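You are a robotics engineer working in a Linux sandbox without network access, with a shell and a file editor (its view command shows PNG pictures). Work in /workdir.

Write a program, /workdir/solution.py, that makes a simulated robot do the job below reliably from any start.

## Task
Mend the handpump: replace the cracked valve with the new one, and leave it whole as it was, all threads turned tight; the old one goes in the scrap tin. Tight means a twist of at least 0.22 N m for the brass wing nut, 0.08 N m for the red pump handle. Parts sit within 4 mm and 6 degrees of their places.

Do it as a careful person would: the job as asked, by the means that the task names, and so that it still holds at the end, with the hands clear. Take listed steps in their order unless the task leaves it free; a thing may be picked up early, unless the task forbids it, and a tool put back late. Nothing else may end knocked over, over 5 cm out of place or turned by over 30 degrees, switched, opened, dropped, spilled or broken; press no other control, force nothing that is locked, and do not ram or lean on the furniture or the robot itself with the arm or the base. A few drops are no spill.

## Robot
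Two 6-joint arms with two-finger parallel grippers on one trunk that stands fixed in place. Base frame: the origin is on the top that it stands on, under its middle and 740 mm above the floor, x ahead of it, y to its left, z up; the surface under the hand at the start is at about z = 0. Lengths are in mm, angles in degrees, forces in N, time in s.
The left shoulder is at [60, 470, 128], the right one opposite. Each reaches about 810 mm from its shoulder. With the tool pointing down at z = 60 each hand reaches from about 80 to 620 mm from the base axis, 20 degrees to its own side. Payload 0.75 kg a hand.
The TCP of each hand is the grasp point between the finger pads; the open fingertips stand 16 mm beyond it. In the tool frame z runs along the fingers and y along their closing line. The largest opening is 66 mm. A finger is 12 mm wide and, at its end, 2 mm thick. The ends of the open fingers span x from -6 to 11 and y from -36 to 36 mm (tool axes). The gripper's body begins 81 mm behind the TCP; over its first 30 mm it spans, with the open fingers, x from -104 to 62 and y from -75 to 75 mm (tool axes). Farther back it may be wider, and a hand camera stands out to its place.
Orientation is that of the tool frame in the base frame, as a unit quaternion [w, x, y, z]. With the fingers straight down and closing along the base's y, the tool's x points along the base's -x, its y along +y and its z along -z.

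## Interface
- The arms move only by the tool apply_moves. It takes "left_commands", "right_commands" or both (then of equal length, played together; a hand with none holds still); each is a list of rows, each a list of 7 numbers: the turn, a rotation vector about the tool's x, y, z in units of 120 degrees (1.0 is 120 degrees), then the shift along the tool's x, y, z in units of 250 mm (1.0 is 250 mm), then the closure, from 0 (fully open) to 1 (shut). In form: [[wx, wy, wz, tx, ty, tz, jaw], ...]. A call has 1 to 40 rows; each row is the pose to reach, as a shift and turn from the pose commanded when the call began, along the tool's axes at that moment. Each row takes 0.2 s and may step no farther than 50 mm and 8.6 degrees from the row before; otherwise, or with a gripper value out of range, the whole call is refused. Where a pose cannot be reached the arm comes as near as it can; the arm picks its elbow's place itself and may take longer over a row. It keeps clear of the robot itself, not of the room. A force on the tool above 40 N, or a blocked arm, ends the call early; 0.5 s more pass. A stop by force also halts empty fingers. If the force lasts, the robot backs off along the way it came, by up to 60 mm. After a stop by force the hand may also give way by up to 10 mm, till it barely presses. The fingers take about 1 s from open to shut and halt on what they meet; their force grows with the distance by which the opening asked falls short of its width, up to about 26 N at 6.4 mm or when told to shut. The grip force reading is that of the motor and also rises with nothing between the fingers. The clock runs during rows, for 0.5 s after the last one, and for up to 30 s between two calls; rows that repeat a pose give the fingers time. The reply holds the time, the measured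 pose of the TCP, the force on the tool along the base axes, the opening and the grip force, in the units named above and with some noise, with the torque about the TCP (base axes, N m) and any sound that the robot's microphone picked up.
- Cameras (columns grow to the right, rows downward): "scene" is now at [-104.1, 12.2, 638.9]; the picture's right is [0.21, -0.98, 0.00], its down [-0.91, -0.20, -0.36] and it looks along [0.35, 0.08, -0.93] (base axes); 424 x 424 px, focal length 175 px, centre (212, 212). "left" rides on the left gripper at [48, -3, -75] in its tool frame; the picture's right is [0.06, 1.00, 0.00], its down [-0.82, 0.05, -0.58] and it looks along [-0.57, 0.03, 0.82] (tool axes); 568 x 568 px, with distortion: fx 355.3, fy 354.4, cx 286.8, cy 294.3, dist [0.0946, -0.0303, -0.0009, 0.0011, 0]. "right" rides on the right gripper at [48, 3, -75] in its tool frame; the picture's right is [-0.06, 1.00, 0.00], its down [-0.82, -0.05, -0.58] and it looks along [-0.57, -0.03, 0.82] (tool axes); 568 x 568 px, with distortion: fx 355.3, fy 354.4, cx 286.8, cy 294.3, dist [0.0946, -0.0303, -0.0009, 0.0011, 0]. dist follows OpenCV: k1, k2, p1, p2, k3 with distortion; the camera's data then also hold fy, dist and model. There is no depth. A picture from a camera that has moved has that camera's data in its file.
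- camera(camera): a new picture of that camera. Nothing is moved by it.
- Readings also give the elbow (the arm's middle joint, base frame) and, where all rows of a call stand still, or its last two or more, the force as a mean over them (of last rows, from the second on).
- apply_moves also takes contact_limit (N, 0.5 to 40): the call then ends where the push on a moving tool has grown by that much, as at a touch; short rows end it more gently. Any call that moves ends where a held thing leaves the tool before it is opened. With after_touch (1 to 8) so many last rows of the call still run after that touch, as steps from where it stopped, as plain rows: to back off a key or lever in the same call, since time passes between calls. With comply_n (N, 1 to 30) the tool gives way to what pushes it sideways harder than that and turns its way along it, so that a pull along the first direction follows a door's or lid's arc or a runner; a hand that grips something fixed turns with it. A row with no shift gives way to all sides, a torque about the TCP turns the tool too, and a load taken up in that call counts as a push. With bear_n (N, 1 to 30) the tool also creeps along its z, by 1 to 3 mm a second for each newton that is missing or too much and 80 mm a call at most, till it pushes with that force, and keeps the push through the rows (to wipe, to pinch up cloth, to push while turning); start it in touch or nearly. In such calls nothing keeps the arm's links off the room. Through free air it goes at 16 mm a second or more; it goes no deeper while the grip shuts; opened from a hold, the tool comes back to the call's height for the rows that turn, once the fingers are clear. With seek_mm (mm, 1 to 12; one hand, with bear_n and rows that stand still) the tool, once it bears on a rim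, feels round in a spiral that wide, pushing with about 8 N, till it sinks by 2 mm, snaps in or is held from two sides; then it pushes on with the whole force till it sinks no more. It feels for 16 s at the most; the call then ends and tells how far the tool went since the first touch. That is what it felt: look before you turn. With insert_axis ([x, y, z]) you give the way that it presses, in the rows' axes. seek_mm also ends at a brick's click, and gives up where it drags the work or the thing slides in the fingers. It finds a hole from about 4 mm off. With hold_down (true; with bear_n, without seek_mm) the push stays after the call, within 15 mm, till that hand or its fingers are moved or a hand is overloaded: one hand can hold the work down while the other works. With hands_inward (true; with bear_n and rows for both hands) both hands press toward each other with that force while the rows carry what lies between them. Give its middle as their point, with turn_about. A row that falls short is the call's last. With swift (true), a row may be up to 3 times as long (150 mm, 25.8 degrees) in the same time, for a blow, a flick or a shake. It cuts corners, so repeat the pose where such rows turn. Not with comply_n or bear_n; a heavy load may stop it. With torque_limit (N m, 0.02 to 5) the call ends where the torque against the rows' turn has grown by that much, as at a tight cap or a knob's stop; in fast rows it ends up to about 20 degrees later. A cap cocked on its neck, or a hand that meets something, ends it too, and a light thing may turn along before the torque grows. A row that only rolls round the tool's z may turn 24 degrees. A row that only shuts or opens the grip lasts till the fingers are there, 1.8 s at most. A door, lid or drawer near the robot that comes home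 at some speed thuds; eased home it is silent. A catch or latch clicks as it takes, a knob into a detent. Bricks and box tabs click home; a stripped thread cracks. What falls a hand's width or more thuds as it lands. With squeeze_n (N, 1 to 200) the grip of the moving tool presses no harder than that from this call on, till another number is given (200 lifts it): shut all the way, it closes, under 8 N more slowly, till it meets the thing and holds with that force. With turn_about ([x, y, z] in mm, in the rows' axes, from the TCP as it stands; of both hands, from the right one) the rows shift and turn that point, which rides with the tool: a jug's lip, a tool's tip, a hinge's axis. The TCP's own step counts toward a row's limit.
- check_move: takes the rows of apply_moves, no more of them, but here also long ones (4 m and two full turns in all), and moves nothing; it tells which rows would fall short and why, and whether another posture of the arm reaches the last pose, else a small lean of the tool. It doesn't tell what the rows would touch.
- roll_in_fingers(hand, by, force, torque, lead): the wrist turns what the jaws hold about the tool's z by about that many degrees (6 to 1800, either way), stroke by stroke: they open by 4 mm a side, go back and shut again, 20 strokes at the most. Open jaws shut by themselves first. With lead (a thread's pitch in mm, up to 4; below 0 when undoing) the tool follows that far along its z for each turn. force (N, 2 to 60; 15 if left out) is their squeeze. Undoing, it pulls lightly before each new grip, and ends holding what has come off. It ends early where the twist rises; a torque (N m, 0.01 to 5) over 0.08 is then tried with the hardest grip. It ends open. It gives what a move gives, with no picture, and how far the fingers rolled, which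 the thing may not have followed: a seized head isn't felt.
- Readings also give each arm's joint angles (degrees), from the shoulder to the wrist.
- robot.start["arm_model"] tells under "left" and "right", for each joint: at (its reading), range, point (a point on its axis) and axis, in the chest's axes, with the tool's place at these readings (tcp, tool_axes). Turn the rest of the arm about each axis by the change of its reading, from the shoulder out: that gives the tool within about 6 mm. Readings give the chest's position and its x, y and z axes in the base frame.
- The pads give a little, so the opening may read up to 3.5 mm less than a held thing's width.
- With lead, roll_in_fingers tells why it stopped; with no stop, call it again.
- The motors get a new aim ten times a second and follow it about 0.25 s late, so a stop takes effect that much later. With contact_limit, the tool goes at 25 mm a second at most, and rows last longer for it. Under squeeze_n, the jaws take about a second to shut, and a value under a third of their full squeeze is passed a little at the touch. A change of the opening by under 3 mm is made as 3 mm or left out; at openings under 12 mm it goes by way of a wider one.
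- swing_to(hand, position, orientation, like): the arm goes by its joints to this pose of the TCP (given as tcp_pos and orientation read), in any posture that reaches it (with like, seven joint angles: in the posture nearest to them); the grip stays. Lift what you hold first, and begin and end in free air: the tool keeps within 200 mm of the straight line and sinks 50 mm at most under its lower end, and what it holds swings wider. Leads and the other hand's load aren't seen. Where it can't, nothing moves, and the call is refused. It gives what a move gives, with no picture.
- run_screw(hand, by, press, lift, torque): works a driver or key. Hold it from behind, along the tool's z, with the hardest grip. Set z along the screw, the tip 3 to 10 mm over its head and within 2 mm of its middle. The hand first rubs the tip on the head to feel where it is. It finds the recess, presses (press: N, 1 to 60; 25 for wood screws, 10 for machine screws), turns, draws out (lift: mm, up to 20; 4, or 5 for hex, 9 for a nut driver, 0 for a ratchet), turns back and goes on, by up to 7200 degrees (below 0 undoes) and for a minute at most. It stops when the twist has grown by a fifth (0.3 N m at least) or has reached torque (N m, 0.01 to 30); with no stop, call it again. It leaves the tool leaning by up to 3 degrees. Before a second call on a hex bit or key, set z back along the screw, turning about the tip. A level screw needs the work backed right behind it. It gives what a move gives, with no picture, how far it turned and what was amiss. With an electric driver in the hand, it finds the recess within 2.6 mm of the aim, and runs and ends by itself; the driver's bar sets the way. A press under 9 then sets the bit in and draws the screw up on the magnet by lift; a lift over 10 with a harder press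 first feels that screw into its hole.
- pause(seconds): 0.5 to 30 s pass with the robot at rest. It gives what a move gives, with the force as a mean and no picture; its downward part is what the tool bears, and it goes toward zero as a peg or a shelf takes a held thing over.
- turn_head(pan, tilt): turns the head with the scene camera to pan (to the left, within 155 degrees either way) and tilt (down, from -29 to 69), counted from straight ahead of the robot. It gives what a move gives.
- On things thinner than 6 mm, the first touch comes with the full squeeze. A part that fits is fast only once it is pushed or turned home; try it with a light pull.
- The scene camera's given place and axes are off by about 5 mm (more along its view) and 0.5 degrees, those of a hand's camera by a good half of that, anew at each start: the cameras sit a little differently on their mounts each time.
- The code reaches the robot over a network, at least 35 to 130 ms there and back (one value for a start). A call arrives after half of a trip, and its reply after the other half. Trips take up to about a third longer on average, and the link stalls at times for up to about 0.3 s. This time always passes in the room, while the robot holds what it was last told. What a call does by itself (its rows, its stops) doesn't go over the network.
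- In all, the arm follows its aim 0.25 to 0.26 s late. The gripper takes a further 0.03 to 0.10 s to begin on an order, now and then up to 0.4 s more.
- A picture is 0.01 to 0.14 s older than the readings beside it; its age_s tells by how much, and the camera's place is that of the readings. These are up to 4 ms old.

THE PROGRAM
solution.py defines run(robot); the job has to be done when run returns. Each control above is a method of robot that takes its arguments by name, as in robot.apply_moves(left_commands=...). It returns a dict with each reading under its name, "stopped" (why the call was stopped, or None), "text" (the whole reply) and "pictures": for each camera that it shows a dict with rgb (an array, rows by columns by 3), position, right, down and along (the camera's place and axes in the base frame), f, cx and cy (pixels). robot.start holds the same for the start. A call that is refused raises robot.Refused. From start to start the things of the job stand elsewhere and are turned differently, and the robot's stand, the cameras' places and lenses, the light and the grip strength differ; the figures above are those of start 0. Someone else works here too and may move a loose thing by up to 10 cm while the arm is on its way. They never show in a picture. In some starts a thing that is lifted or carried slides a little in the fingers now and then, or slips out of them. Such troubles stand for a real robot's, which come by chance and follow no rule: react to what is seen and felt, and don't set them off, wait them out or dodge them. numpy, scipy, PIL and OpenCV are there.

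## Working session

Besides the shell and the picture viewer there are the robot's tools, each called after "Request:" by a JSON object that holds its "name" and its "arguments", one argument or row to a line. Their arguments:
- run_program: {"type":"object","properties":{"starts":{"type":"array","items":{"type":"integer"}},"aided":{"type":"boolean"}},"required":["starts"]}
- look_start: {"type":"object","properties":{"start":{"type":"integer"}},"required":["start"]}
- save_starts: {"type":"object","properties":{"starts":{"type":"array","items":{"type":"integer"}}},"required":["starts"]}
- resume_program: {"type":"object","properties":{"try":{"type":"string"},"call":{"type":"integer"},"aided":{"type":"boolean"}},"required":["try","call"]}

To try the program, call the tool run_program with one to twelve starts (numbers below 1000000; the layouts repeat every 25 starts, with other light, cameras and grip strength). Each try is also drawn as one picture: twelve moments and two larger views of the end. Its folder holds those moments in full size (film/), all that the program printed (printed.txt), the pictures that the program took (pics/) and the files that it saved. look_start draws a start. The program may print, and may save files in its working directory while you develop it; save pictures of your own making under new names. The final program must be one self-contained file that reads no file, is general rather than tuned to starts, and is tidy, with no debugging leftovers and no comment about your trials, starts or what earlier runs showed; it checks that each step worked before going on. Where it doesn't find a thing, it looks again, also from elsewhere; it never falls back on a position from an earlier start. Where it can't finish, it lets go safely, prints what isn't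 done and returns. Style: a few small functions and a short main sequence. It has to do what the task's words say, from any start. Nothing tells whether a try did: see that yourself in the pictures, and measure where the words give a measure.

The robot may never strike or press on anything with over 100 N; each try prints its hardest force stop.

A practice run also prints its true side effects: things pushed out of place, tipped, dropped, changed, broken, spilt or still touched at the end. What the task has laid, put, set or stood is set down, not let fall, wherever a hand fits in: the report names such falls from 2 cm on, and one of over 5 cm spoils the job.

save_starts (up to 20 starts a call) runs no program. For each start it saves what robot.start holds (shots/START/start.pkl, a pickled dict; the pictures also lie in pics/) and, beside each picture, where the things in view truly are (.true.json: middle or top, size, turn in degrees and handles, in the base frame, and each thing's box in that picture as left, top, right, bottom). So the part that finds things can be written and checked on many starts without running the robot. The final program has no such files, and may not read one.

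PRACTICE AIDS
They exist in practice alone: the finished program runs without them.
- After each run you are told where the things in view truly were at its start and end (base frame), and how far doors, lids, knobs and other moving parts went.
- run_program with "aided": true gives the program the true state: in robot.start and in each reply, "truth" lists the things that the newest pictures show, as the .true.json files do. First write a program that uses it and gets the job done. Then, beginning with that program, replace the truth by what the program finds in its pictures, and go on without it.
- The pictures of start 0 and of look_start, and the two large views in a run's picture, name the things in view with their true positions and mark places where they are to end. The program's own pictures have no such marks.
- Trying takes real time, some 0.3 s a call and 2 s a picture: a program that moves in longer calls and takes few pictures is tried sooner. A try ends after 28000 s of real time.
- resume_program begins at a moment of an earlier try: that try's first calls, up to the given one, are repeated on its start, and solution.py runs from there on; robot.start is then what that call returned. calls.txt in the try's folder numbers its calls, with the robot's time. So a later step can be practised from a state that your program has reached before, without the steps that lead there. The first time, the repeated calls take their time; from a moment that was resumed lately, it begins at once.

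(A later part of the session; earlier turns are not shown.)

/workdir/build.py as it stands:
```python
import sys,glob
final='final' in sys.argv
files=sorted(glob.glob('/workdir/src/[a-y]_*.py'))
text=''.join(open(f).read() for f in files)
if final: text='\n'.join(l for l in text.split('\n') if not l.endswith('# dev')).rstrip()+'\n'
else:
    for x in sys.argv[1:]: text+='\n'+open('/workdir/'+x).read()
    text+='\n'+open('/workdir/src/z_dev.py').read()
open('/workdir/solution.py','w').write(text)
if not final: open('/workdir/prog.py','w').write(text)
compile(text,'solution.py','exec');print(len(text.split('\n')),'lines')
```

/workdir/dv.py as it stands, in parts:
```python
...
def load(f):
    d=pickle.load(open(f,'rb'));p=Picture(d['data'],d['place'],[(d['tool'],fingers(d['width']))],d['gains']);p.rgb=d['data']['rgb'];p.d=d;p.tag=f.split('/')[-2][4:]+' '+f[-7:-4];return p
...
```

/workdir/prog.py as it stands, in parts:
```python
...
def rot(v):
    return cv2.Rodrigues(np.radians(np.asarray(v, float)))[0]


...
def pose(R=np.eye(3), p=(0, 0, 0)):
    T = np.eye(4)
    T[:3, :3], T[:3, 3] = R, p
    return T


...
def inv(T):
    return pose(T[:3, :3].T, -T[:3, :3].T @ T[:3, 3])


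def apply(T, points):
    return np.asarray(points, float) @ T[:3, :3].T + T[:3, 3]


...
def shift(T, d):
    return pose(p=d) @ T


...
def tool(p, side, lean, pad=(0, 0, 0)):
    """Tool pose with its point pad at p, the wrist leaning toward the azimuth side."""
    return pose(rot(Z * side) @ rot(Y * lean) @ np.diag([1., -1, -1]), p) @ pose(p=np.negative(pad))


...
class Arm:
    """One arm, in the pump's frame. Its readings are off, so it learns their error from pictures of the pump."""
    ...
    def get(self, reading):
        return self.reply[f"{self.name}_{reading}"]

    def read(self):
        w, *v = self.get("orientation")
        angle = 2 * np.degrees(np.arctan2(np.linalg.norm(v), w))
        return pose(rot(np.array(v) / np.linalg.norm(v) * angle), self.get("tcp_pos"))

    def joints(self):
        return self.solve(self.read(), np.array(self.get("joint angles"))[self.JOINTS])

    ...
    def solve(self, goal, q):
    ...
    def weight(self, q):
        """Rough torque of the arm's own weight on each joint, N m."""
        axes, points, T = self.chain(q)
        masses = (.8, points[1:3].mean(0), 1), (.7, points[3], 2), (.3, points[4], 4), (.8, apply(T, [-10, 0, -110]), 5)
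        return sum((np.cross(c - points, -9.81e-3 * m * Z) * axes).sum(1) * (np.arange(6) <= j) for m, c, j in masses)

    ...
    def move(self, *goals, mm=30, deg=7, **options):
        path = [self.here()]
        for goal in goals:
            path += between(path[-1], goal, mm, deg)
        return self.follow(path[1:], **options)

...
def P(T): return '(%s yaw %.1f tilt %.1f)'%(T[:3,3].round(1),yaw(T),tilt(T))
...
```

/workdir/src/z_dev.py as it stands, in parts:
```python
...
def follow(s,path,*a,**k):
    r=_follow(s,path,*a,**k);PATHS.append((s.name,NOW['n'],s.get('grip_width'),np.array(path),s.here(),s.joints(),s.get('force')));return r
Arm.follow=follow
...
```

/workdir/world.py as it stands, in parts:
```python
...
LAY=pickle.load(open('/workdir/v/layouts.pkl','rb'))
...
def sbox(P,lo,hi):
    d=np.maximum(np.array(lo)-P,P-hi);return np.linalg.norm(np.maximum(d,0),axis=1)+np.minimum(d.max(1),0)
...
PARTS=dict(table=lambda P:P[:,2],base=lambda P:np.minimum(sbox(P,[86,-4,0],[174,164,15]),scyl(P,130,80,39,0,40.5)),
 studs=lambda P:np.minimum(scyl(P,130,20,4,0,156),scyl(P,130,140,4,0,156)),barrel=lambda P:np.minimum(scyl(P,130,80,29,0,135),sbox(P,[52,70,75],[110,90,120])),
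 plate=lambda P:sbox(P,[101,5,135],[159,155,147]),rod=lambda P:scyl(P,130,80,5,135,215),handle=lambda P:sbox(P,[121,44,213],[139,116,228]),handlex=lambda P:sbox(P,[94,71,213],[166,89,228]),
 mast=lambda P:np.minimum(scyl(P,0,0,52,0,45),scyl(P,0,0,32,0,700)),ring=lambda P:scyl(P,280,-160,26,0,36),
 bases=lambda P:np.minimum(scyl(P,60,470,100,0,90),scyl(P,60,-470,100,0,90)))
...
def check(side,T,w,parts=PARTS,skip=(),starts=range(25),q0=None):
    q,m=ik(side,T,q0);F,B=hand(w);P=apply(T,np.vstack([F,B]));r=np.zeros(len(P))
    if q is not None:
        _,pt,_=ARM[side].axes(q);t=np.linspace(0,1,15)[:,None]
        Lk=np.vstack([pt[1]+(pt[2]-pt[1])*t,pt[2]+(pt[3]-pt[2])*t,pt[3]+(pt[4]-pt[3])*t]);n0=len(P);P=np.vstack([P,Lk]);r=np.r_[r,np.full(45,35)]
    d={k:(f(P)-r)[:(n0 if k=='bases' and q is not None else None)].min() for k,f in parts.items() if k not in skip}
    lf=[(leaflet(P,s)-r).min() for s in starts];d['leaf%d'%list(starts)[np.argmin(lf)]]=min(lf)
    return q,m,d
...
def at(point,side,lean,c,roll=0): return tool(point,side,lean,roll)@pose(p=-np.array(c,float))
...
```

```bash
cd /workdir && cat > lg <<'E'
#!/bin/bash
# lg run start pattern [cut]
grep -E "$3|Error|STOP|SOUND|Trouble" runs/$(printf %03d $1)_start$2/log.txt | sed -E 's/TRUE\[/T[/; s/ +/ /g; s/\[ /[/g; s/ tilt / t/g; s/^ //' | cut -c1-${4:-190}
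E
chmod +x lg; for s in 0 3; do ./lg 22 $s "RESULT|pull|FREE|inhand|hover|down| on |NOT"; done
```

```text
56.4 c34 RESULT 3.00 1.14 -2.30
77.9 c42 RESULT 3.00 1.43 -8.43
88.6 c48 pull 0.29 p[-0.9 65.8 169.5] side 95 lean 45 F[3.2, -13.7, -4.0] M[-0.15, -0.02, 0.03] w16.8/26.6
104.1 c59 pull 0.48 p[-1.1 65. 174.1] side 95 lean 44 F[2.4, -12.2, -8.5] M[-0.06, 0.03, -0.02] w38.8/25.9
119.2 c69 pull 0.29 p[-0.8 65.8 169.3] side 95 lean 45 F[2.8, -13.8, -5.4] M[-0.16, 0.06, 0.02] w16.8/26.2
133.5 c79 pull 0.49 p[-0.6 64.5 173.8] side 95 lean 45 F[3.1, -13.5, -4.4] M[-0.08, 0.02, 0.02] w38.8/25.9
148.9 c89 pull 0.35 p[-0.9 65.3 170.1] side 95 lean 44 F[2.2, -14.0, -4.5] M[-0.19, 0.03, 0.0] w17.1/25.5
164.4 c100 pull 0.38 p[-0.7 64.7 175.5] side 95 lean 44 F[3.4, -13.3, -3.6] M[-0.08, 0.06, -0.05] w38.8/25.6
179.9 c111 pull 0.46 p[-1. 66.5 172.1] side 95 lean 45 F[3.2, -13.0, -2.2] M[-0.13, 0.04, 0.0] w17.1/26.0
196.8 c122 pull 0.27 p[-0.8 64.4 175.4] side 95 lean 45 F[3.4, -13.3, -8.8] M[-0.08, 0.03, 0.05] w38.8/25.6
210.6 c132 pull 0.58 p[-1. 66.6 171.2] side 95 lean 44 F[2.9, -13.0, -9.9] M[-0.16, 0.01, 0.05] w16.8/26.1
225.5 c142 pull 0.38 p[-0.8 64.2 175. ] side 95 lean 45 F[2.6, -12.9, -6.7] M[-0.09, 0.07, 0.06] w38.8/25.6
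239.9 c152 pull 0.48 p[-0.8 65.9 171.6] side 95 lean 44 F[2.7, -14.7, -10.9] M[-0.14, 0.03, 0.0] w16.8/25.5
254.7 c163 pull 0.28 p[-0.9 64.7 176.8] side 95 lean 45 F[2.7, -11.8, -8.8] M[-0.08, 0.06, 0.03] w38.8/26.0
41.5 c35 STOP stopped in row 1 (right hand): the force on the tool passed its limit at 51 N (the readings are from after the
42.6 c36 STOP stopped in row 1 (right hand): the force on the tool passed its limit at 46 N (the readings are from after the
75.0 c52 RESULT 3.00 1.04 -79.05
97.8 c61 RESULT 3.00 0.88 -83.26
107.9 c68 pull 0.19 p[6.6 -59.8 168.8] side 6 lean 44 F[-2.0, -5.7, -13.3] M[0.18, 0.02, 0.07] w16.8/32.6
121.2 c78 pull 0.10 p[2.6 -60. 172.5] side 6 lean 45 F[-2.9, -7.0, -10.3] M[0.4, 0.04, 0.05] w38.4/33.1
132.2 c88 pull 0.08 p[3.2 -60.2 173.1] side 6 lean 45 F[-2.5, -6.8, -1.0] M[0.41, 0.08, -0.03] w38.9/33.1
144.9 c97 pull 0.09 p[4. -60. 169.7] side 6 lean 45 F[-2.1, -3.0, -6.1] M[0.08, 0.1, 0.06] w15.9/32.8
158.9 c110 pull -0.00 p[5.8 -59.9 167.5] side 6 lean 45 F[0.8, 1.1, -9.2] M[0.07, 0.1, 0.1] w16.8/33.4
172.6 c120 pull 0.08 p[3. -60. 174.7] side 6 lean 45 F[-2.6, -8.3, -0.5] M[0.44, 0.06, 0.0] w38.4/33.0
185.2 c131 pull 0.10 p[5.1 -59.8 171.9] side 5 lean 45 F[0.8, 1.3, -8.7] M[0.18, 0.08, 0.01] w38.9/32.9
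197.9 c140 pull 0.09 p[5.4 -60. 168.2] side 6 lean 45 F[-1.7, -4.0, -10.1] M[0.26, 0.02, 0.04] w16.3/33.1
209.5 c149 pull -0.02 p[4.4 -60. 169. ] side 6 lean 45 F[-3.1, -8.2, -0.1] M[0.3, -0.08, -0.04] w16.8/32.7
222.4 c159 pull 0.09 p[3.8 -60.1 174. ] side 6 lean 45 F[-1.0, -7.4, -8.6] M[0.38, 0.07, 0.1] w38.4/33.0
232.8 c168 pull -0.01 p[4.5 -60.2 175.8] side 5 lean 45 F[-0.7, -6.8, 0.1] M[0.22, 0.0, 0.02] w38.9/33.1
245.7 c177 pull -0.03 p[6. -59.7 167.4] side 7 lean 45 F[-2.4, -9.2, -4.4] M[0.26, -0.05, 0.0] w16.6/33.2
```

```bash
cd /workdir && ./lg 22 3 "hold|turned|see_nut" 200 | head -24; ./lg 22 0 "see_nut" | awk '{print $1,$7,$9,$(NF-5)}' | tr '\n' ';'
```

```text
38.8 c33 see_nut 0.87 ([0.1 -59.9 146.9] yaw 90.0 t0.0) T[nut [0, -60, 158] yaw -90.0 t0 z [147.0, 170.0]]
41.5 c35 STOP stopped in row 1 (right hand): the force on the tool passed its limit at 51 N (the readings are from after the
42.6 c36 STOP stopped in row 1 (right hand): the force on the tool passed its limit at 46 N (the readings are from after the
46.2 c40 hold -77 0 p[0. -64.6 166.7] side -77 lean 45 F[0.2, 6.2, 1.0] M[0.04, 0.18, 0.2] w16.3/32.8 [0.16 -0.33 -0.35 -0.98 1.01 0.16]
49.4 c41 turned p[2.6 -60.4 166.6] side 5 lean 46 F[-3.1, -13.4, 4.7] M[-0.17, -0.04, -0.01] w15.9/33.1
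51.8 c44 see_nut 0.77 ([-0.1 -59.8 147. ] yaw 160.5 t0.1) T[nut [0, -60, 159] yaw -20.0 t0 z [147.0, 170.0]]
75.0 c52 see_nut 0.92 ([0.1 -60.1 148.4] yaw -4.0 t0.0) T[nut [0, -60, 160] yaw -5.0 t0 z [148.0, 171.0]]
97.8 c61 see_nut 0.88 ([0.1 -60. 149.5] yaw -8.3 t0.1) T[nut [0, -60, 161] yaw -9.0 t0 z [150.0, 173.0]]
103.5 c66 hold -8.26 0 p[6.6 -61.3 168.6] side -8 lean 45 F[-2.8, -2.3, -0.6] M[0.1, 0.06, -0.02] w16.8/32.9 [-0.04 0.35 0.21 1.08 0.35 -0.91]
106.7 c67 turned p[6.9 -60. 168.6] side 5 lean 45 F[-2.6, -8.0, -0.2] M[0.12, -0.05, -0.04] w16.8/33.0 T[nut [0, -60, 161] yaw 4.0 t0 z [150.0, 173.0]]
110.8 c72 see_nut 0.84 ([-0.1 -60. 149.4] yaw 2.8 t0.1) T[nut [0, -60, 161] yaw 4.0 t0 z [150.0, 173.0]]
116.8 c76 hold -77 1 p[-0.1 -62.8 172.4] side -76 lean 45 F[-0.9, 2.0, -0.4] M[0.02, 0.08, 0.05] w38.4/32.7 [-0.38 -0.07 -0.22 -0.42 0.75 0.74]
120.0 c77 turned p[2.8 -60.3 172.4] side 6 lean 45 F[-2.8, -6.4, 0.9] M[0.27, -0.02, -0.06] w38.4/33.0 T[nut [0, -60, 161] yaw 85.0 t0 z [150.0, 173.0]]
123.7 c82 see_nut 0.85 ([-0.1 -59.9 149.5] yaw -93.8 t0.0) T[nut [0, -60, 161] yaw 85.0 t0 z [150.0, 173.0]]
128.1 c86 hold -3.84 1 p[3.2 -61. 172.9] side -4 lean 45 F[2.5, 5.8, -0.6] M[-0.25, 0.11, 0.02] w38.9/33.0 [0.12 0.15 0.08 -0.36 0.75 0.1 ]
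131.3 c87 turned p[3.2 -60.3 173. ] side 5 lean 45 F[-1.2, -6.4, 0.4] M[0.11, -0.05, -0.08] w38.9/32.5 T[nut [0, -60, 161] yaw 94.0 t0 z [150.0, 173.0]]
135.2 c92 see_nut 0.81 ([0. -60. 149.6] yaw -86.2 t0.0) T[nut [0, -60, 161] yaw 93.0 t0 z [150.0, 173.0]]
140.8 c95 hold -77 0 p[0.6 -64.9 170.1] side -77 lean 45 F[0.3, -0.7, 0.4] M[0.08, -0.09, -0.03] w16.6/32.8 [0.23 0.09 0.25 -1.12 0.52 -0.56]
143.9 c96 turned p[4.2 -60.1 169.6] side 6 lean 45 F[-1.5, -7.5, 4.8] M[0.0, 0.06, -0.07] w16.1/33.2 T[nut [0, -60, 162] yaw 166.0 t0 z [150.0, 173.0]]
147.9 c101 see_nut 0.82 ([0. -59.8 150. ] yaw -14.5 t0.2) T[nut [0, -60, 162] yaw 166.0 t0 z [150.0, 173.0]]
154.6 c108 hold -14.45 0 p[5.8 -62.2 167.5] side -15 lean 45 F[1.3, 1.4, 2.9] M[-0.09, -0.1, 0.02] w16.8/33.1 [0.19 -0.32 0.23 1.87 0.7 0.61]
157.8 c109 turned p[6. -60. 167.5] side 6 lean 45 F[-1.7, -8.6, 0.6] M[0.09, -0.06, -0.06] w16.8/33.2 T[nut [0, -60, 162] yaw -175.0 t0 z [150.0, 173.0]]
162.1 c114 see_nut 0.79 ([-0.1 -59.8 150. ] yaw 3.8 t0.1) T[nut [0, -60, 162] yaw -175.0 t0 z [150.0, 173.0]]
168.5 c118 hold -77 1 p[-0.2 -63.2 174.5] side -77 lean 45 F[2.0, 4.9, 0.3] M[0.07, 0.21, -0.02] w38.4/32.8 [0.11 -0.2 0.1 -1.22 0.93 -0.53]
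24.2 147.1] 90.2 yaw;33.9 147. yaw yaw;56.4 148.4] -177.3 yaw;77.9 150.2] 176.6 yaw;92.0 150. yaw yaw;107.0 150.4] 2.2 yaw;122.1 150.5] -84.7 yaw;137.2 151. yaw yaw;152.0 151.2] -85.1 yaw;167.6 151.5] -176.2 yaw;184.3 152. yaw yaw;199.5 152. yaw yaw;214.3 152.4] -87.4 yaw;228.2 152.6] -176.2 yaw;243.1 152.8] 94.8 yaw;257.4 153. yaw yaw;
```

```bash
cd /workdir && python3 - <<'E'
from dv import *
for name,n,w,path,here,q,F in pickle.load(open('runs/022_start3/paths.pk','rb')):
    if 31<=n<=42 or 72<=n<=77: print(n,w,len(path),'goal',path[-1][:3,3],'got',here[:3,3],'q',q.round(0),F)
E
sed -n 30,45p runs/022_start3/calls.txt | cut -c1-200
```

```text
31 66.0 3 goal [ 14.77 -77.6  183.93] got [ 14.45 -80.32 175.81] q [ 64.  12.  96.  45.  62. -83.] [-0.2, 1.4, 1.2]
34 53.1 5 goal [  1.19 -65.17 166.15] got [  4.27 -73.34 162.9 ] q [ 73.   5. 108.  37.  35. -55.] [-1.0, -26.9, 14.2]
35 52.2 1 goal [  1.19 -65.17 166.15] got [  3.77 -73.35 163.11] q [ 73.   5. 108.  37.  35. -56.] [0.7, -4.2, 3.2]
36 52.0 1 goal [  1.19 -65.17 166.15] got [  0.61 -68.88 165.48] q [ 73.   5. 108.  39.  34. -56.] [0.1, 2.9, 1.6]
37 52.0 1 goal [  1.19 -65.17 166.15] got [  1.32 -55.27 168.3 ] q [ 74.   6. 108.  42.  30. -56.] [0.1, -2.3, 0.5]
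38 52.0 1 goal [  1.19 -65.17 166.15] got [  0.95 -60.63 167.36] q [ 74.   5. 108.  40.  32. -55.] [1.3, 2.4, 0.0]
39 52.0 1 goal [  1.19 -65.17 166.15] got [  1.24 -64.1  165.51] q [ 73.   5. 108.  39.  33. -56.] [0.2, 1.2, -0.3]
41 15.9 13 goal [  5.28 -59.54 166.44] got [  2.56 -60.35 166.64] q [  67.   43.   47.   41.  110. -110.] [-3.1, -13.4, 4.7]
73 51.8 13 goal [  0.8  -63.44 172.65] got [  0.49 -63.07 177.97] q [ 73.   5. 106.  37.  35. -54.] [0.1, -2.0, -1.2]
74 51.8 1 goal [  0.8  -63.44 172.65] got [  0.56 -63.1  170.6 ] q [ 74.   5. 107.  37.  34. -53.] [0.2, 0.8, 1.3]
75 51.8 1 goal [  0.8  -63.44 172.65] got [  1.57 -63.01 171.61] q [ 73.   5. 107.  37.  34. -54.] [-0.1, 0.9, -1.1]
77 38.4 13 goal [  3.52 -59.69 172.93] got [  2.85 -60.34 172.4 ] q [  67.   43.   46.   41.  111. -109.] [-2.8, -6.4, 0.9]
30 36.4 s apply_moves
31 37.9 s apply_moves
32 38.8 s apply_moves
33 38.9 s camera
34 40.6 s apply_moves
35 41.5 s apply_moves
36 42.6 s apply_moves
37 43.3 s apply_moves
38 44.1 s apply_moves
39 44.9 s apply_moves
40 46.2 s apply_moves
41 49.4 s apply_moves
42 51.0 s apply_moves
43 51.8 s apply_moves
44 51.9 s camera
45 54.2 s apply_moves
```

```bash
cd /workdir && cat old/sag.py; python3 - <<'E'
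s=open('src/z_dev.py').read()
s=s.replace("s.joints(),s.get('force')));return r","s.joints(),s.get('force'),s.solve(s.command,s.joints()),s.way.copy(),s.weight(s.joints()),r));return r")
open('src/z_dev.py','w').write(s)
E
cat > x3.py <<'E'
def run(robot):
    left,right=Arm(robot,'left'),Arm(robot,'right')
    rs=np.random.RandomState(1)
    for arm,s in((left,1),(right,-1)):
        for i in range(45):
            p=[rs.uniform(150,330),s*rs.uniform(60,330) if s<0 else rs.uniform(-60,200),rs.uniform(330,400)] if i<22 else [rs.uniform(230,420),s*rs.uniform(-60,100)-(60 if s>0 else 100),rs.uniform(120,260)]
            T=tool(p,(rs.uniform(0,80) if i<22 else rs.uniform(60,100)) if s>0 else -rs.uniform(0,70),rs.uniform(15,50) if i<22 else rs.uniform(10,35))
            if i==22: arm.move(shift(T,Z*(350-p[2])))
            arm.move(T)
        arm.move(shift(T,Z*(350-p[2])),tool([270,s*330,350],0,0))
E
python3 build.py x3.py
```

```text
from dev import *
import glob
st=pickle.load(open('shots/0/start.pkl','rb'))
def ap(T,P): return np.asarray(P,float)@T[:3,:3].T+T[:3,3]
for f in sorted(glob.glob('runs/010_start0/*.pkl')):
    d=pickle.load(open(f,'rb'));s=d['side'];K=Kin(st,s)
    def grav(q):
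        T,Ts=K.fk(q,True); tau=np.zeros(6)
        C=[ap(Ts[1],(K.point[1]+K.point[2])/2),ap(Ts[2],K.point[3]),ap(Ts[4],K.point[4]),ap(T,[-10,0,-110])];m=[.8,.7,.3,.8];ln=[1,2,4,5]
        for j in range(6):
            a=Ts[j][:3,:3]@K.axis[j];o=ap(Ts[j],K.point[j])
            tau[j]=sum(a@np.cross(c-o,[0,0,-9.81e-3*mm]) for c,mm,l in zip(C,m,ln) if l>=j)
        return tau
    q=np.array(d['last'][s+'_joint angles'])[[0,1,3,4,5,6]]
    qc,_=K.ik(d['cmd'],q);print(f[-9:-6],qc-q,grav(q),d['last'][s+'_force'],d['last'][s+'_torque'])
625 lines
```

```bash
cd /workdir && rm x3.py && python3 - <<'E'
from dv import *
class R: start=pickle.load(open('shots/0/start.pkl','rb'))
D=[]
for f in sorted(glob.glob('runs/010_start0/*.pkl')+glob.glob('runs/009_start0/*.pkl')):
    d=pickle.load(open(f,'rb'))
    if 'cmd' not in d: continue
    A=Arm(R,d['side']);A.reply=d['last'];q=A.joints();qc=A.solve(d['cmd'],q)
    if np.abs(qc-q).max()<5: D.append((qc-q,A.weight(q),d['side']=='left'))
E_=np.array([d[0] for d in D]);W=np.array([d[1] for d in D]);L=np.array([d[2] for d in D]);print(len(D))
for j in range(6):
    for m in(L,~L):
        k=np.polyfit(W[m,j],E_[m,j],1) if W[m,j].std()>1e-3 else [0,E_[m,j].mean()]
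        print(j,'k,a',np.round(k,2),'range',W[m,j].min().round(2),W[m,j].max().round(2),'sd',E_[m,j].std().round(2),'->',(E_[m,j]-np.polyval(k,W[m,j])).std().round(2),end=' | ')
    print()
E
```

```text
17
0 k,a [0.   0.29] range 0.0 0.0 sd 0.14 -> 0.14 | 0 k,a [0.   0.21] range 0.0 0.0 sd 0.2 -> 0.2 | 
1 k,a [-0.39  1.31] range 2.21 8.7 sd 0.93 -> 0.23 | 1 k,a [-0.16  0.78] range 5.36 9.19 sd 0.37 -> 0.3 | 
2 k,a [-0.12  0.29] range 3.68 4.86 sd 0.46 -> 0.46 | 2 k,a [-0.26  0.36] range 3.69 4.71 sd 0.42 -> 0.41 | 
3 k,a [-1.84 -0.27] range -0.45 0.03 sd 0.32 -> 0.19 | 3 k,a [-0.82 -0.06] range -0.52 -0.26 sd 0.17 -> 0.15 | 
4 k,a [-0.49 -0.17] range -0.41 0.35 sd 0.22 -> 0.19 | 4 k,a [ 0.1  -0.13] range -0.16 0.21 sd 0.22 -> 0.22 | 
5 k,a [18.52  0.29] range -0.0 0.0 sd 0.23 -> 0.23 | 5 k,a [0.   0.23] range -0.0 -0.0 sd 0.1 -> 0.1 | 
```

```bash
cd /workdir && cat > plan5.py <<'E'
from plan2 import *
TINS=[inv(pose(rot(Z*L['tin'][1]),[*L['tin'][0],0])) for L in LAY.values() if L['tin']]
PARTS['tin']=lambda P:np.min([sbox(apply(T,P[P[:,2]<70]) if (P[:,2]<70).any() else P[:1]*0+999,[-60,-60,0],[60,60,30]).min() for T in TINS])*np.ones(len(P))
HARD=[5,10,17,22,24,2,19,21,23,1,3]
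def best(arm,x,y,z,lean,sides,w,skip,c=(3.5,0,8),parts=PARTS):
    out=[]
    for s in sides:
        q,m,d=check(arm,at([x,y,z],s,lean,c),w,parts=parts,skip=skip+('table','handlex'),starts=HARD)
        if q is not None and m>=3 and q[2]>20 and q[4]>22 and q[2]<150: out.append((min(d.values()),s,min(d,key=d.get)))
    return max(out) if out else (-99,0,'-')
def table(tag,arm,xs,ys,z,lean,sides,w,skip,parts=PARTS):
    print(tag,'columns y=',list(ys))
    for x in xs: print('x%4d '%x,' '.join('%4.0f@%-4d%-5s'%(b[0],b[1],b[2][:5]) for b in [best(arm,x,y,z,lean,sides,w,skip,parts=parts) for y in ys]))
if __name__=='__main__':
    top=('handle','rod','plate')
    table('unit','left',(70,100,130,160),(230,260,290,320),170,55,(30,45,60,75,90),40,top)
    table('barrel','left',(20,60,100,220,260,300),(-80,-40,200,260,320),90,18,(0,20,40,60,90,120),66,top)
    table('valve','left',(190,220,250,280,310),(-100,-70,-40,-10),14,27,(-45,-25,0,30,60,90,120),44,())
    table('valve','right',(190,220,250,280,310),(-100,-70,-40,-10),14,27,(-90,-60,-30,0),44,())
    table('nutB','right',(130,160,190,220,300,340),(-100,-70,-40),12,45,(-100,-77,-60,-40,-20,0,20),52,())
    table('nutA','left',(20,50,80,110,140),(200,230,260,290),12,45,(0,20,40,60,75,95),52,())
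E
python3 plan5.py
```

```text
unit columns y= [230, 260, 290, 320]
x  70    81@45  studs   89@45  bases   80@45  bases   70@30  leaf2
x 100    70@60  studs   86@60  bases   63@45  leaf2   57@45  leaf2
x 130    75@75  studs   68@60  leaf1   68@60  leaf2   73@60  leaf2
x 160    52@75  leaf1   55@75  leaf1   59@75  leaf5   59@75  leaf2
barrel columns y= [-80, -40, 200, 260, 320]
x  20   -99@0   -      -99@0   -      -99@0   -      -99@0   -      -99@0   -    
x  60   -99@0   -      -99@0   -      -99@0   -      -99@0   -       10@0   bases
x 100   -99@0   -      -99@0   -       20@60  studs   63@60  bases   16@0   bases
x 220    59@40  leaf1   33@20  leaf1  -16@120 leaf1   -9@120 leaf1   -1@120 leaf1
x 260    43@120 leaf1   10@40  leaf1  -20@60  leaf5  -20@120 leaf1  -20@60  leaf5
x 300    34@120 leaf1   -2@120 leaf1  -20@40  leaf2  -20@90  leaf2  -20@120 leaf1
valve columns y= [-100, -70, -40, -10]
x 190    -4@60  tin     14@60  plate   10@0   plate    1@-25 plate
x 220    11@60  tin     20@90  handl    1@90  leaf1    7@-45 plate
x 250    13@90  tin      6@120 plate   -5@120 leaf1  -16@-25 leaf1
x 280    16@120 tin     19@120 leaf1   -3@120 leaf1  -18@120 leaf1
x 310    12@120 ring     2@120 leaf1  -15@120 leaf1  -20@120 leaf1
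valve columns y= [-100, -70, -40, -10]
x 190   -26@0   tin     -1@0   tin     10@0   plate    1@-30 plate
x 220   -12@0   tin     13@0   tin     26@-30 tin     18@-90 base 
x 250    -3@-30 tin     22@0   ring    32@-30 leaf1   16@-60 leaf1
x 280    -1@0   ring    27@0   ring    29@-60 leaf1   10@-30 leaf2
x 310     9@0   ring    26@-30 ring    25@-90 ring     3@-90 leaf1
nutB columns y= [-100, -70, -40]
x 130   -49@20  tin    -23@20  tin     -7@0   tin  
x 160   -35@20  tin     -9@20  tin      1@0   base 
x 190   -20@20  tin      6@20  tin     11@0   base 
x 220    -6@20  tin     19@20  leaf1   20@-20 tin  
x 300    11@20  ring    22@-20 ring    22@-40 ring 
x 340    34@0   ring    44@-20 leaf2   26@-40 leaf2
nutA columns y= [200, 230, 260, 290]
x  20    15@20  studs   36@20  plate   35@0   bases  -99@0   -    
x  50     5@20  studs   31@20  leaf1   26@0   leaf1    9@0   bases
x  80     8@40  base     5@20  leaf1    9@20  leaf1    3@0   leaf1
x 110     2@40  leaf1    5@40  leaf1  -17@20  leaf1  -14@20  leaf1
x 140   -20@40  leaf1  -20@40  leaf1  -17@40  leaf1  -20@20  leaf1
```

```bash
cd /workdir; ls; ls src runs; wc -l src/*.py
```

```text
__pycache__
build.py
core.py
core_old.py
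d0.py
dev.py
dv.py
lg
old
parts.py
pics
plan1.py
plan2.py
plan3.py
plan4.py
plan5.py
prog.py
runs
see.py
shapefit.py
sheet.py
shots
solution.py
src
start0
t2.py
t5.py
t6.py
t7.py
t8.py
v
vis.py
world.py
x1.py
x2.py
runs:
002_start1
004_start0
005_start0
006_start0
007_start0
008_start0
009_start0
009_start2
010_start0
011_start0
012_start0
013_start0
014_start0
015_start0
016_start0
016_start1
016_start2
016_start4
017_start1
017_start10
017_start12
017_start13
017_start17
017_start2
017_start21
017_start23
017_start3
017_start4
017_start5
017_start9
018_start0
018_start10
018_start3
019_start0
019_start3
020_start0
020_start3
021_start0
022_start0
022_start3

src:
a_geometry.py
b_shapes.py
c_pictures.py
d_arm.py
e_survey.py
f_nuts.py
z_dev.py
  101 src/a_geometry.py
   65 src/b_shapes.py
  129 src/c_pictures.py
  166 src/d_arm.py
   29 src/e_survey.py
   70 src/f_nuts.py
   52 src/z_dev.py
  612 total
```

```bash
cd /workdir; cat src/a_geometry.py src/b_shapes.py
```

```text
import cv2
import numpy as np
from scipy.spatial import ConvexHull

X, Y, Z = np.eye(3)
HOME = np.eye(4)


class Trouble(Exception):
    """A step that could not be done."""


# ---------------------------------------------------------------- geometry (mm, degrees)

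def rot(v):
    return cv2.Rodrigues(np.radians(np.asarray(v, float)))[0]


def rotvec(R):
    if np.trace(R) > 2.9999:
        return np.degrees([R[2, 1] - R[1, 2], R[0, 2] - R[2, 0], R[1, 0] - R[0, 1]]) / 2
    return np.degrees(cv2.Rodrigues(np.ascontiguousarray(R))[0].ravel())


def pose(R=np.eye(3), p=(0, 0, 0)):
    T = np.eye(4)
    T[:3, :3], T[:3, 3] = R, p
    return T


def frame(axes, p):
    u, _, v = np.linalg.svd(np.transpose(axes))
    return pose(u @ v, p)


def upright(p, angle=0):
    return pose(rot(Z * angle), p)


def inv(T):
    return pose(T[:3, :3].T, -T[:3, :3].T @ T[:3, 3])


def apply(T, points):
    return np.asarray(points, float) @ T[:3, :3].T + T[:3, 3]


def nudge(x):
    """The pose of a rotation vector and a shift."""
    return pose(rot(x[:3]), x[3:])


def gap(A, B):
    """The nudge that takes pose A to pose B, in A's axes."""
    D = inv(A) @ B
    return np.r_[rotvec(D[:3, :3]), D[:3, 3]]


def carry(T):
    """The matrix that takes a nudge of frame T into the axes that T is given in."""
    R = T[:3, :3]
    return np.block([[R, 0 * R], [np.radians(np.cross(T[:3, 3], R.T).T), R]])


def shift(T, d):
    return pose(p=d) @ T


def turn(T, angle, centre):
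    """T turned about the vertical through centre."""
    R = rot(Z * angle)
    return pose(R, centre - R @ centre) @ T


def heading(angle):
    return rot(Z * angle) @ X


def yaw(T):
    return np.degrees(np.arctan2(-T[0, 1], T[1, 1]))


def tilt(T):
    return np.degrees(np.arccos(min(T[2, 2], 1)))


def wrap(angle, period=360):
    return (angle + period / 2) % period - period / 2


def between(A, B, mm, deg):
    g = gap(A, B)
    n = int(max(1, np.ceil(np.linalg.norm(g[3:]) / mm), np.ceil(np.linalg.norm(g[:3]) / deg)))
    return [A @ nudge(g * i / n) for i in range(1, n + 1)]


def tool(p, side, lean, pad=(0, 0, 0)):
    """Tool pose with its point pad at p, the wrist leaning toward the azimuth side."""
    return pose(rot(Z * side) @ rot(Y * lean) @ np.diag([1., -1, -1]), p) @ pose(p=np.negative(pad))


# ---------------------------------------------------------------- shapes

class Solid:
    """A convex body: its faces, and its edges with the two faces that meet at each."""

    def __init__(self, points, colour=""):
        hull = ConvexHull(points)
        self.points, self.colour = hull.points[hull.vertices], colour
        self.planes = np.unique(hull.equations.round(4), axis=0)
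        i, k = np.nonzero(hull.neighbors > np.arange(len(hull.neighbors))[:, None])
        faces = hull.equations[np.c_[i, hull.neighbors[i, k]]]
        ends = hull.points[hull.simplices[i[:, None], (k[:, None] + [1, 2]) % 3]]
        flatness = (faces[:, 0, :3] * faces[:, 1, :3]).sum(1)
        edge = flatness < .9999
        self.ends, self.faces, self.sharp = ends[edge], faces[edge], flatness[edge] < .5

    def hides(self, eye, points):
        height, rate = self.planes @ np.r_[eye, 1] + .3, (points - eye) @ self.planes[:, :3].T
        meet = -height / np.where(rate == 0, 1e-9, rate)
        enter, leave = np.where(rate < 0, meet, 0).max(1), np.where(rate < 0, 1, meet).min(1)
        return np.maximum(enter, 0) < np.minimum(leave, 1)


def ring(r, z, x=0, y=0, slant=0, n=40):
    return [[x, y, z] + rot(Y * slant) @ heading(360 * i / n) * r for i in range(n)]


def drum(r, low, high, colour="", y=0):
    return Solid([p for z in (low, high) for p in ring(r, z, y=y, n=40 if r > 12 else 24)], colour)


def block(x, y, low, high, colour="", r=0.):
    """A box of half sizes x and y, its edges rounded by r."""
    ball = np.array([rot(Z * a) @ rot(-Y * b) @ X for a in (0, 30, 60, 90) for b in (0, 30, 60, 90)])
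    corner = [x - r, y - r, (high - low) / 2 - r] + r * ball
    return Solid(np.vstack([corner * [i, j, k] for i in (-1, 1) for j in (-1, 1) for k in (-1, 1)])
                 + Z * (low + high) / 2, colour)


def placed(T, shape):
    return [Solid(apply(T, solid.points), solid.colour) for solid in shape]


def fingers(width):
    sections = ((18, (-3.5, 10.5), (-.5, 4)), (-48, (-26, 26), (4, 27)))
    return [Solid([[x, s * (width / 2 + y), z] for z, xs, ys in sections for x in xs for y in ys]) for s in (-1, 1)]


# Each part has its origin under its middle. The pump's frame has the studs along y and x away from the robot.
STUD, STUD_TOP, PLATE_TOP, PITCH = 60, 156.5, 147, 1.25
BASE = [block(43.75, 84, 0, 10.7, "green", 2.5), Solid(ring(39.7, 10.7) + ring(36.9, 40.5), "green"),
        drum(4, 10.7, STUD_TOP, y=STUD), drum(4, 10.7, STUD_TOP, y=-STUD)]
BENDS = [ring(10.6, z, x, slant=a, n=16) for x, z, a in
         ((-27, 75.2, 90), (-47.6, 75.2, 90), (-59.2, 72.3, 47), (-70.6, 56, 34))]
BARREL = [drum(29, 0, 100, "green")] + [Solid(a + b, "green") for a, b in zip(BENDS, BENDS[1:])]
PLATE = [block(29, 75, 0, 12)]
PISTON = [drum(23, 0, 16), drum(5, 16, 150), drum(9, 150, 163, "red"), block(9, 36, 162.5, 177, "red", 4)]
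WING = (8.5, 1.3), (12.3, 1.3), (19.5, 12.3), (19.6, 20.3), (17.4, 22.5), (13.3, 21.9), (8.5, 11.7)
NUT = [drum(9, 0, 12, "brass")] + [Solid([[s * r, y, z] for r, z in WING for y in (-1.7, 1.7)], "brass") for s in (-1, 1)]
VALVE = [drum(28, 0, 4, "brass"), drum(10.5, 4, 20.4, "brass")]
BARREL_SEAT, PLATE_SEAT, PISTON_SEAT = (upright(Z * z) for z in (35, 135, 51))
SHELL = BASE + placed(BARREL_SEAT, BARREL[:1]) + placed(PLATE_SEAT, PLATE)
PUMP = SHELL + placed(PISTON_SEAT, PISTON[1:]) + [drum(9, PLATE_TOP, PLATE_TOP + 12, "brass", y) for y in (STUD, -STUD)]
```

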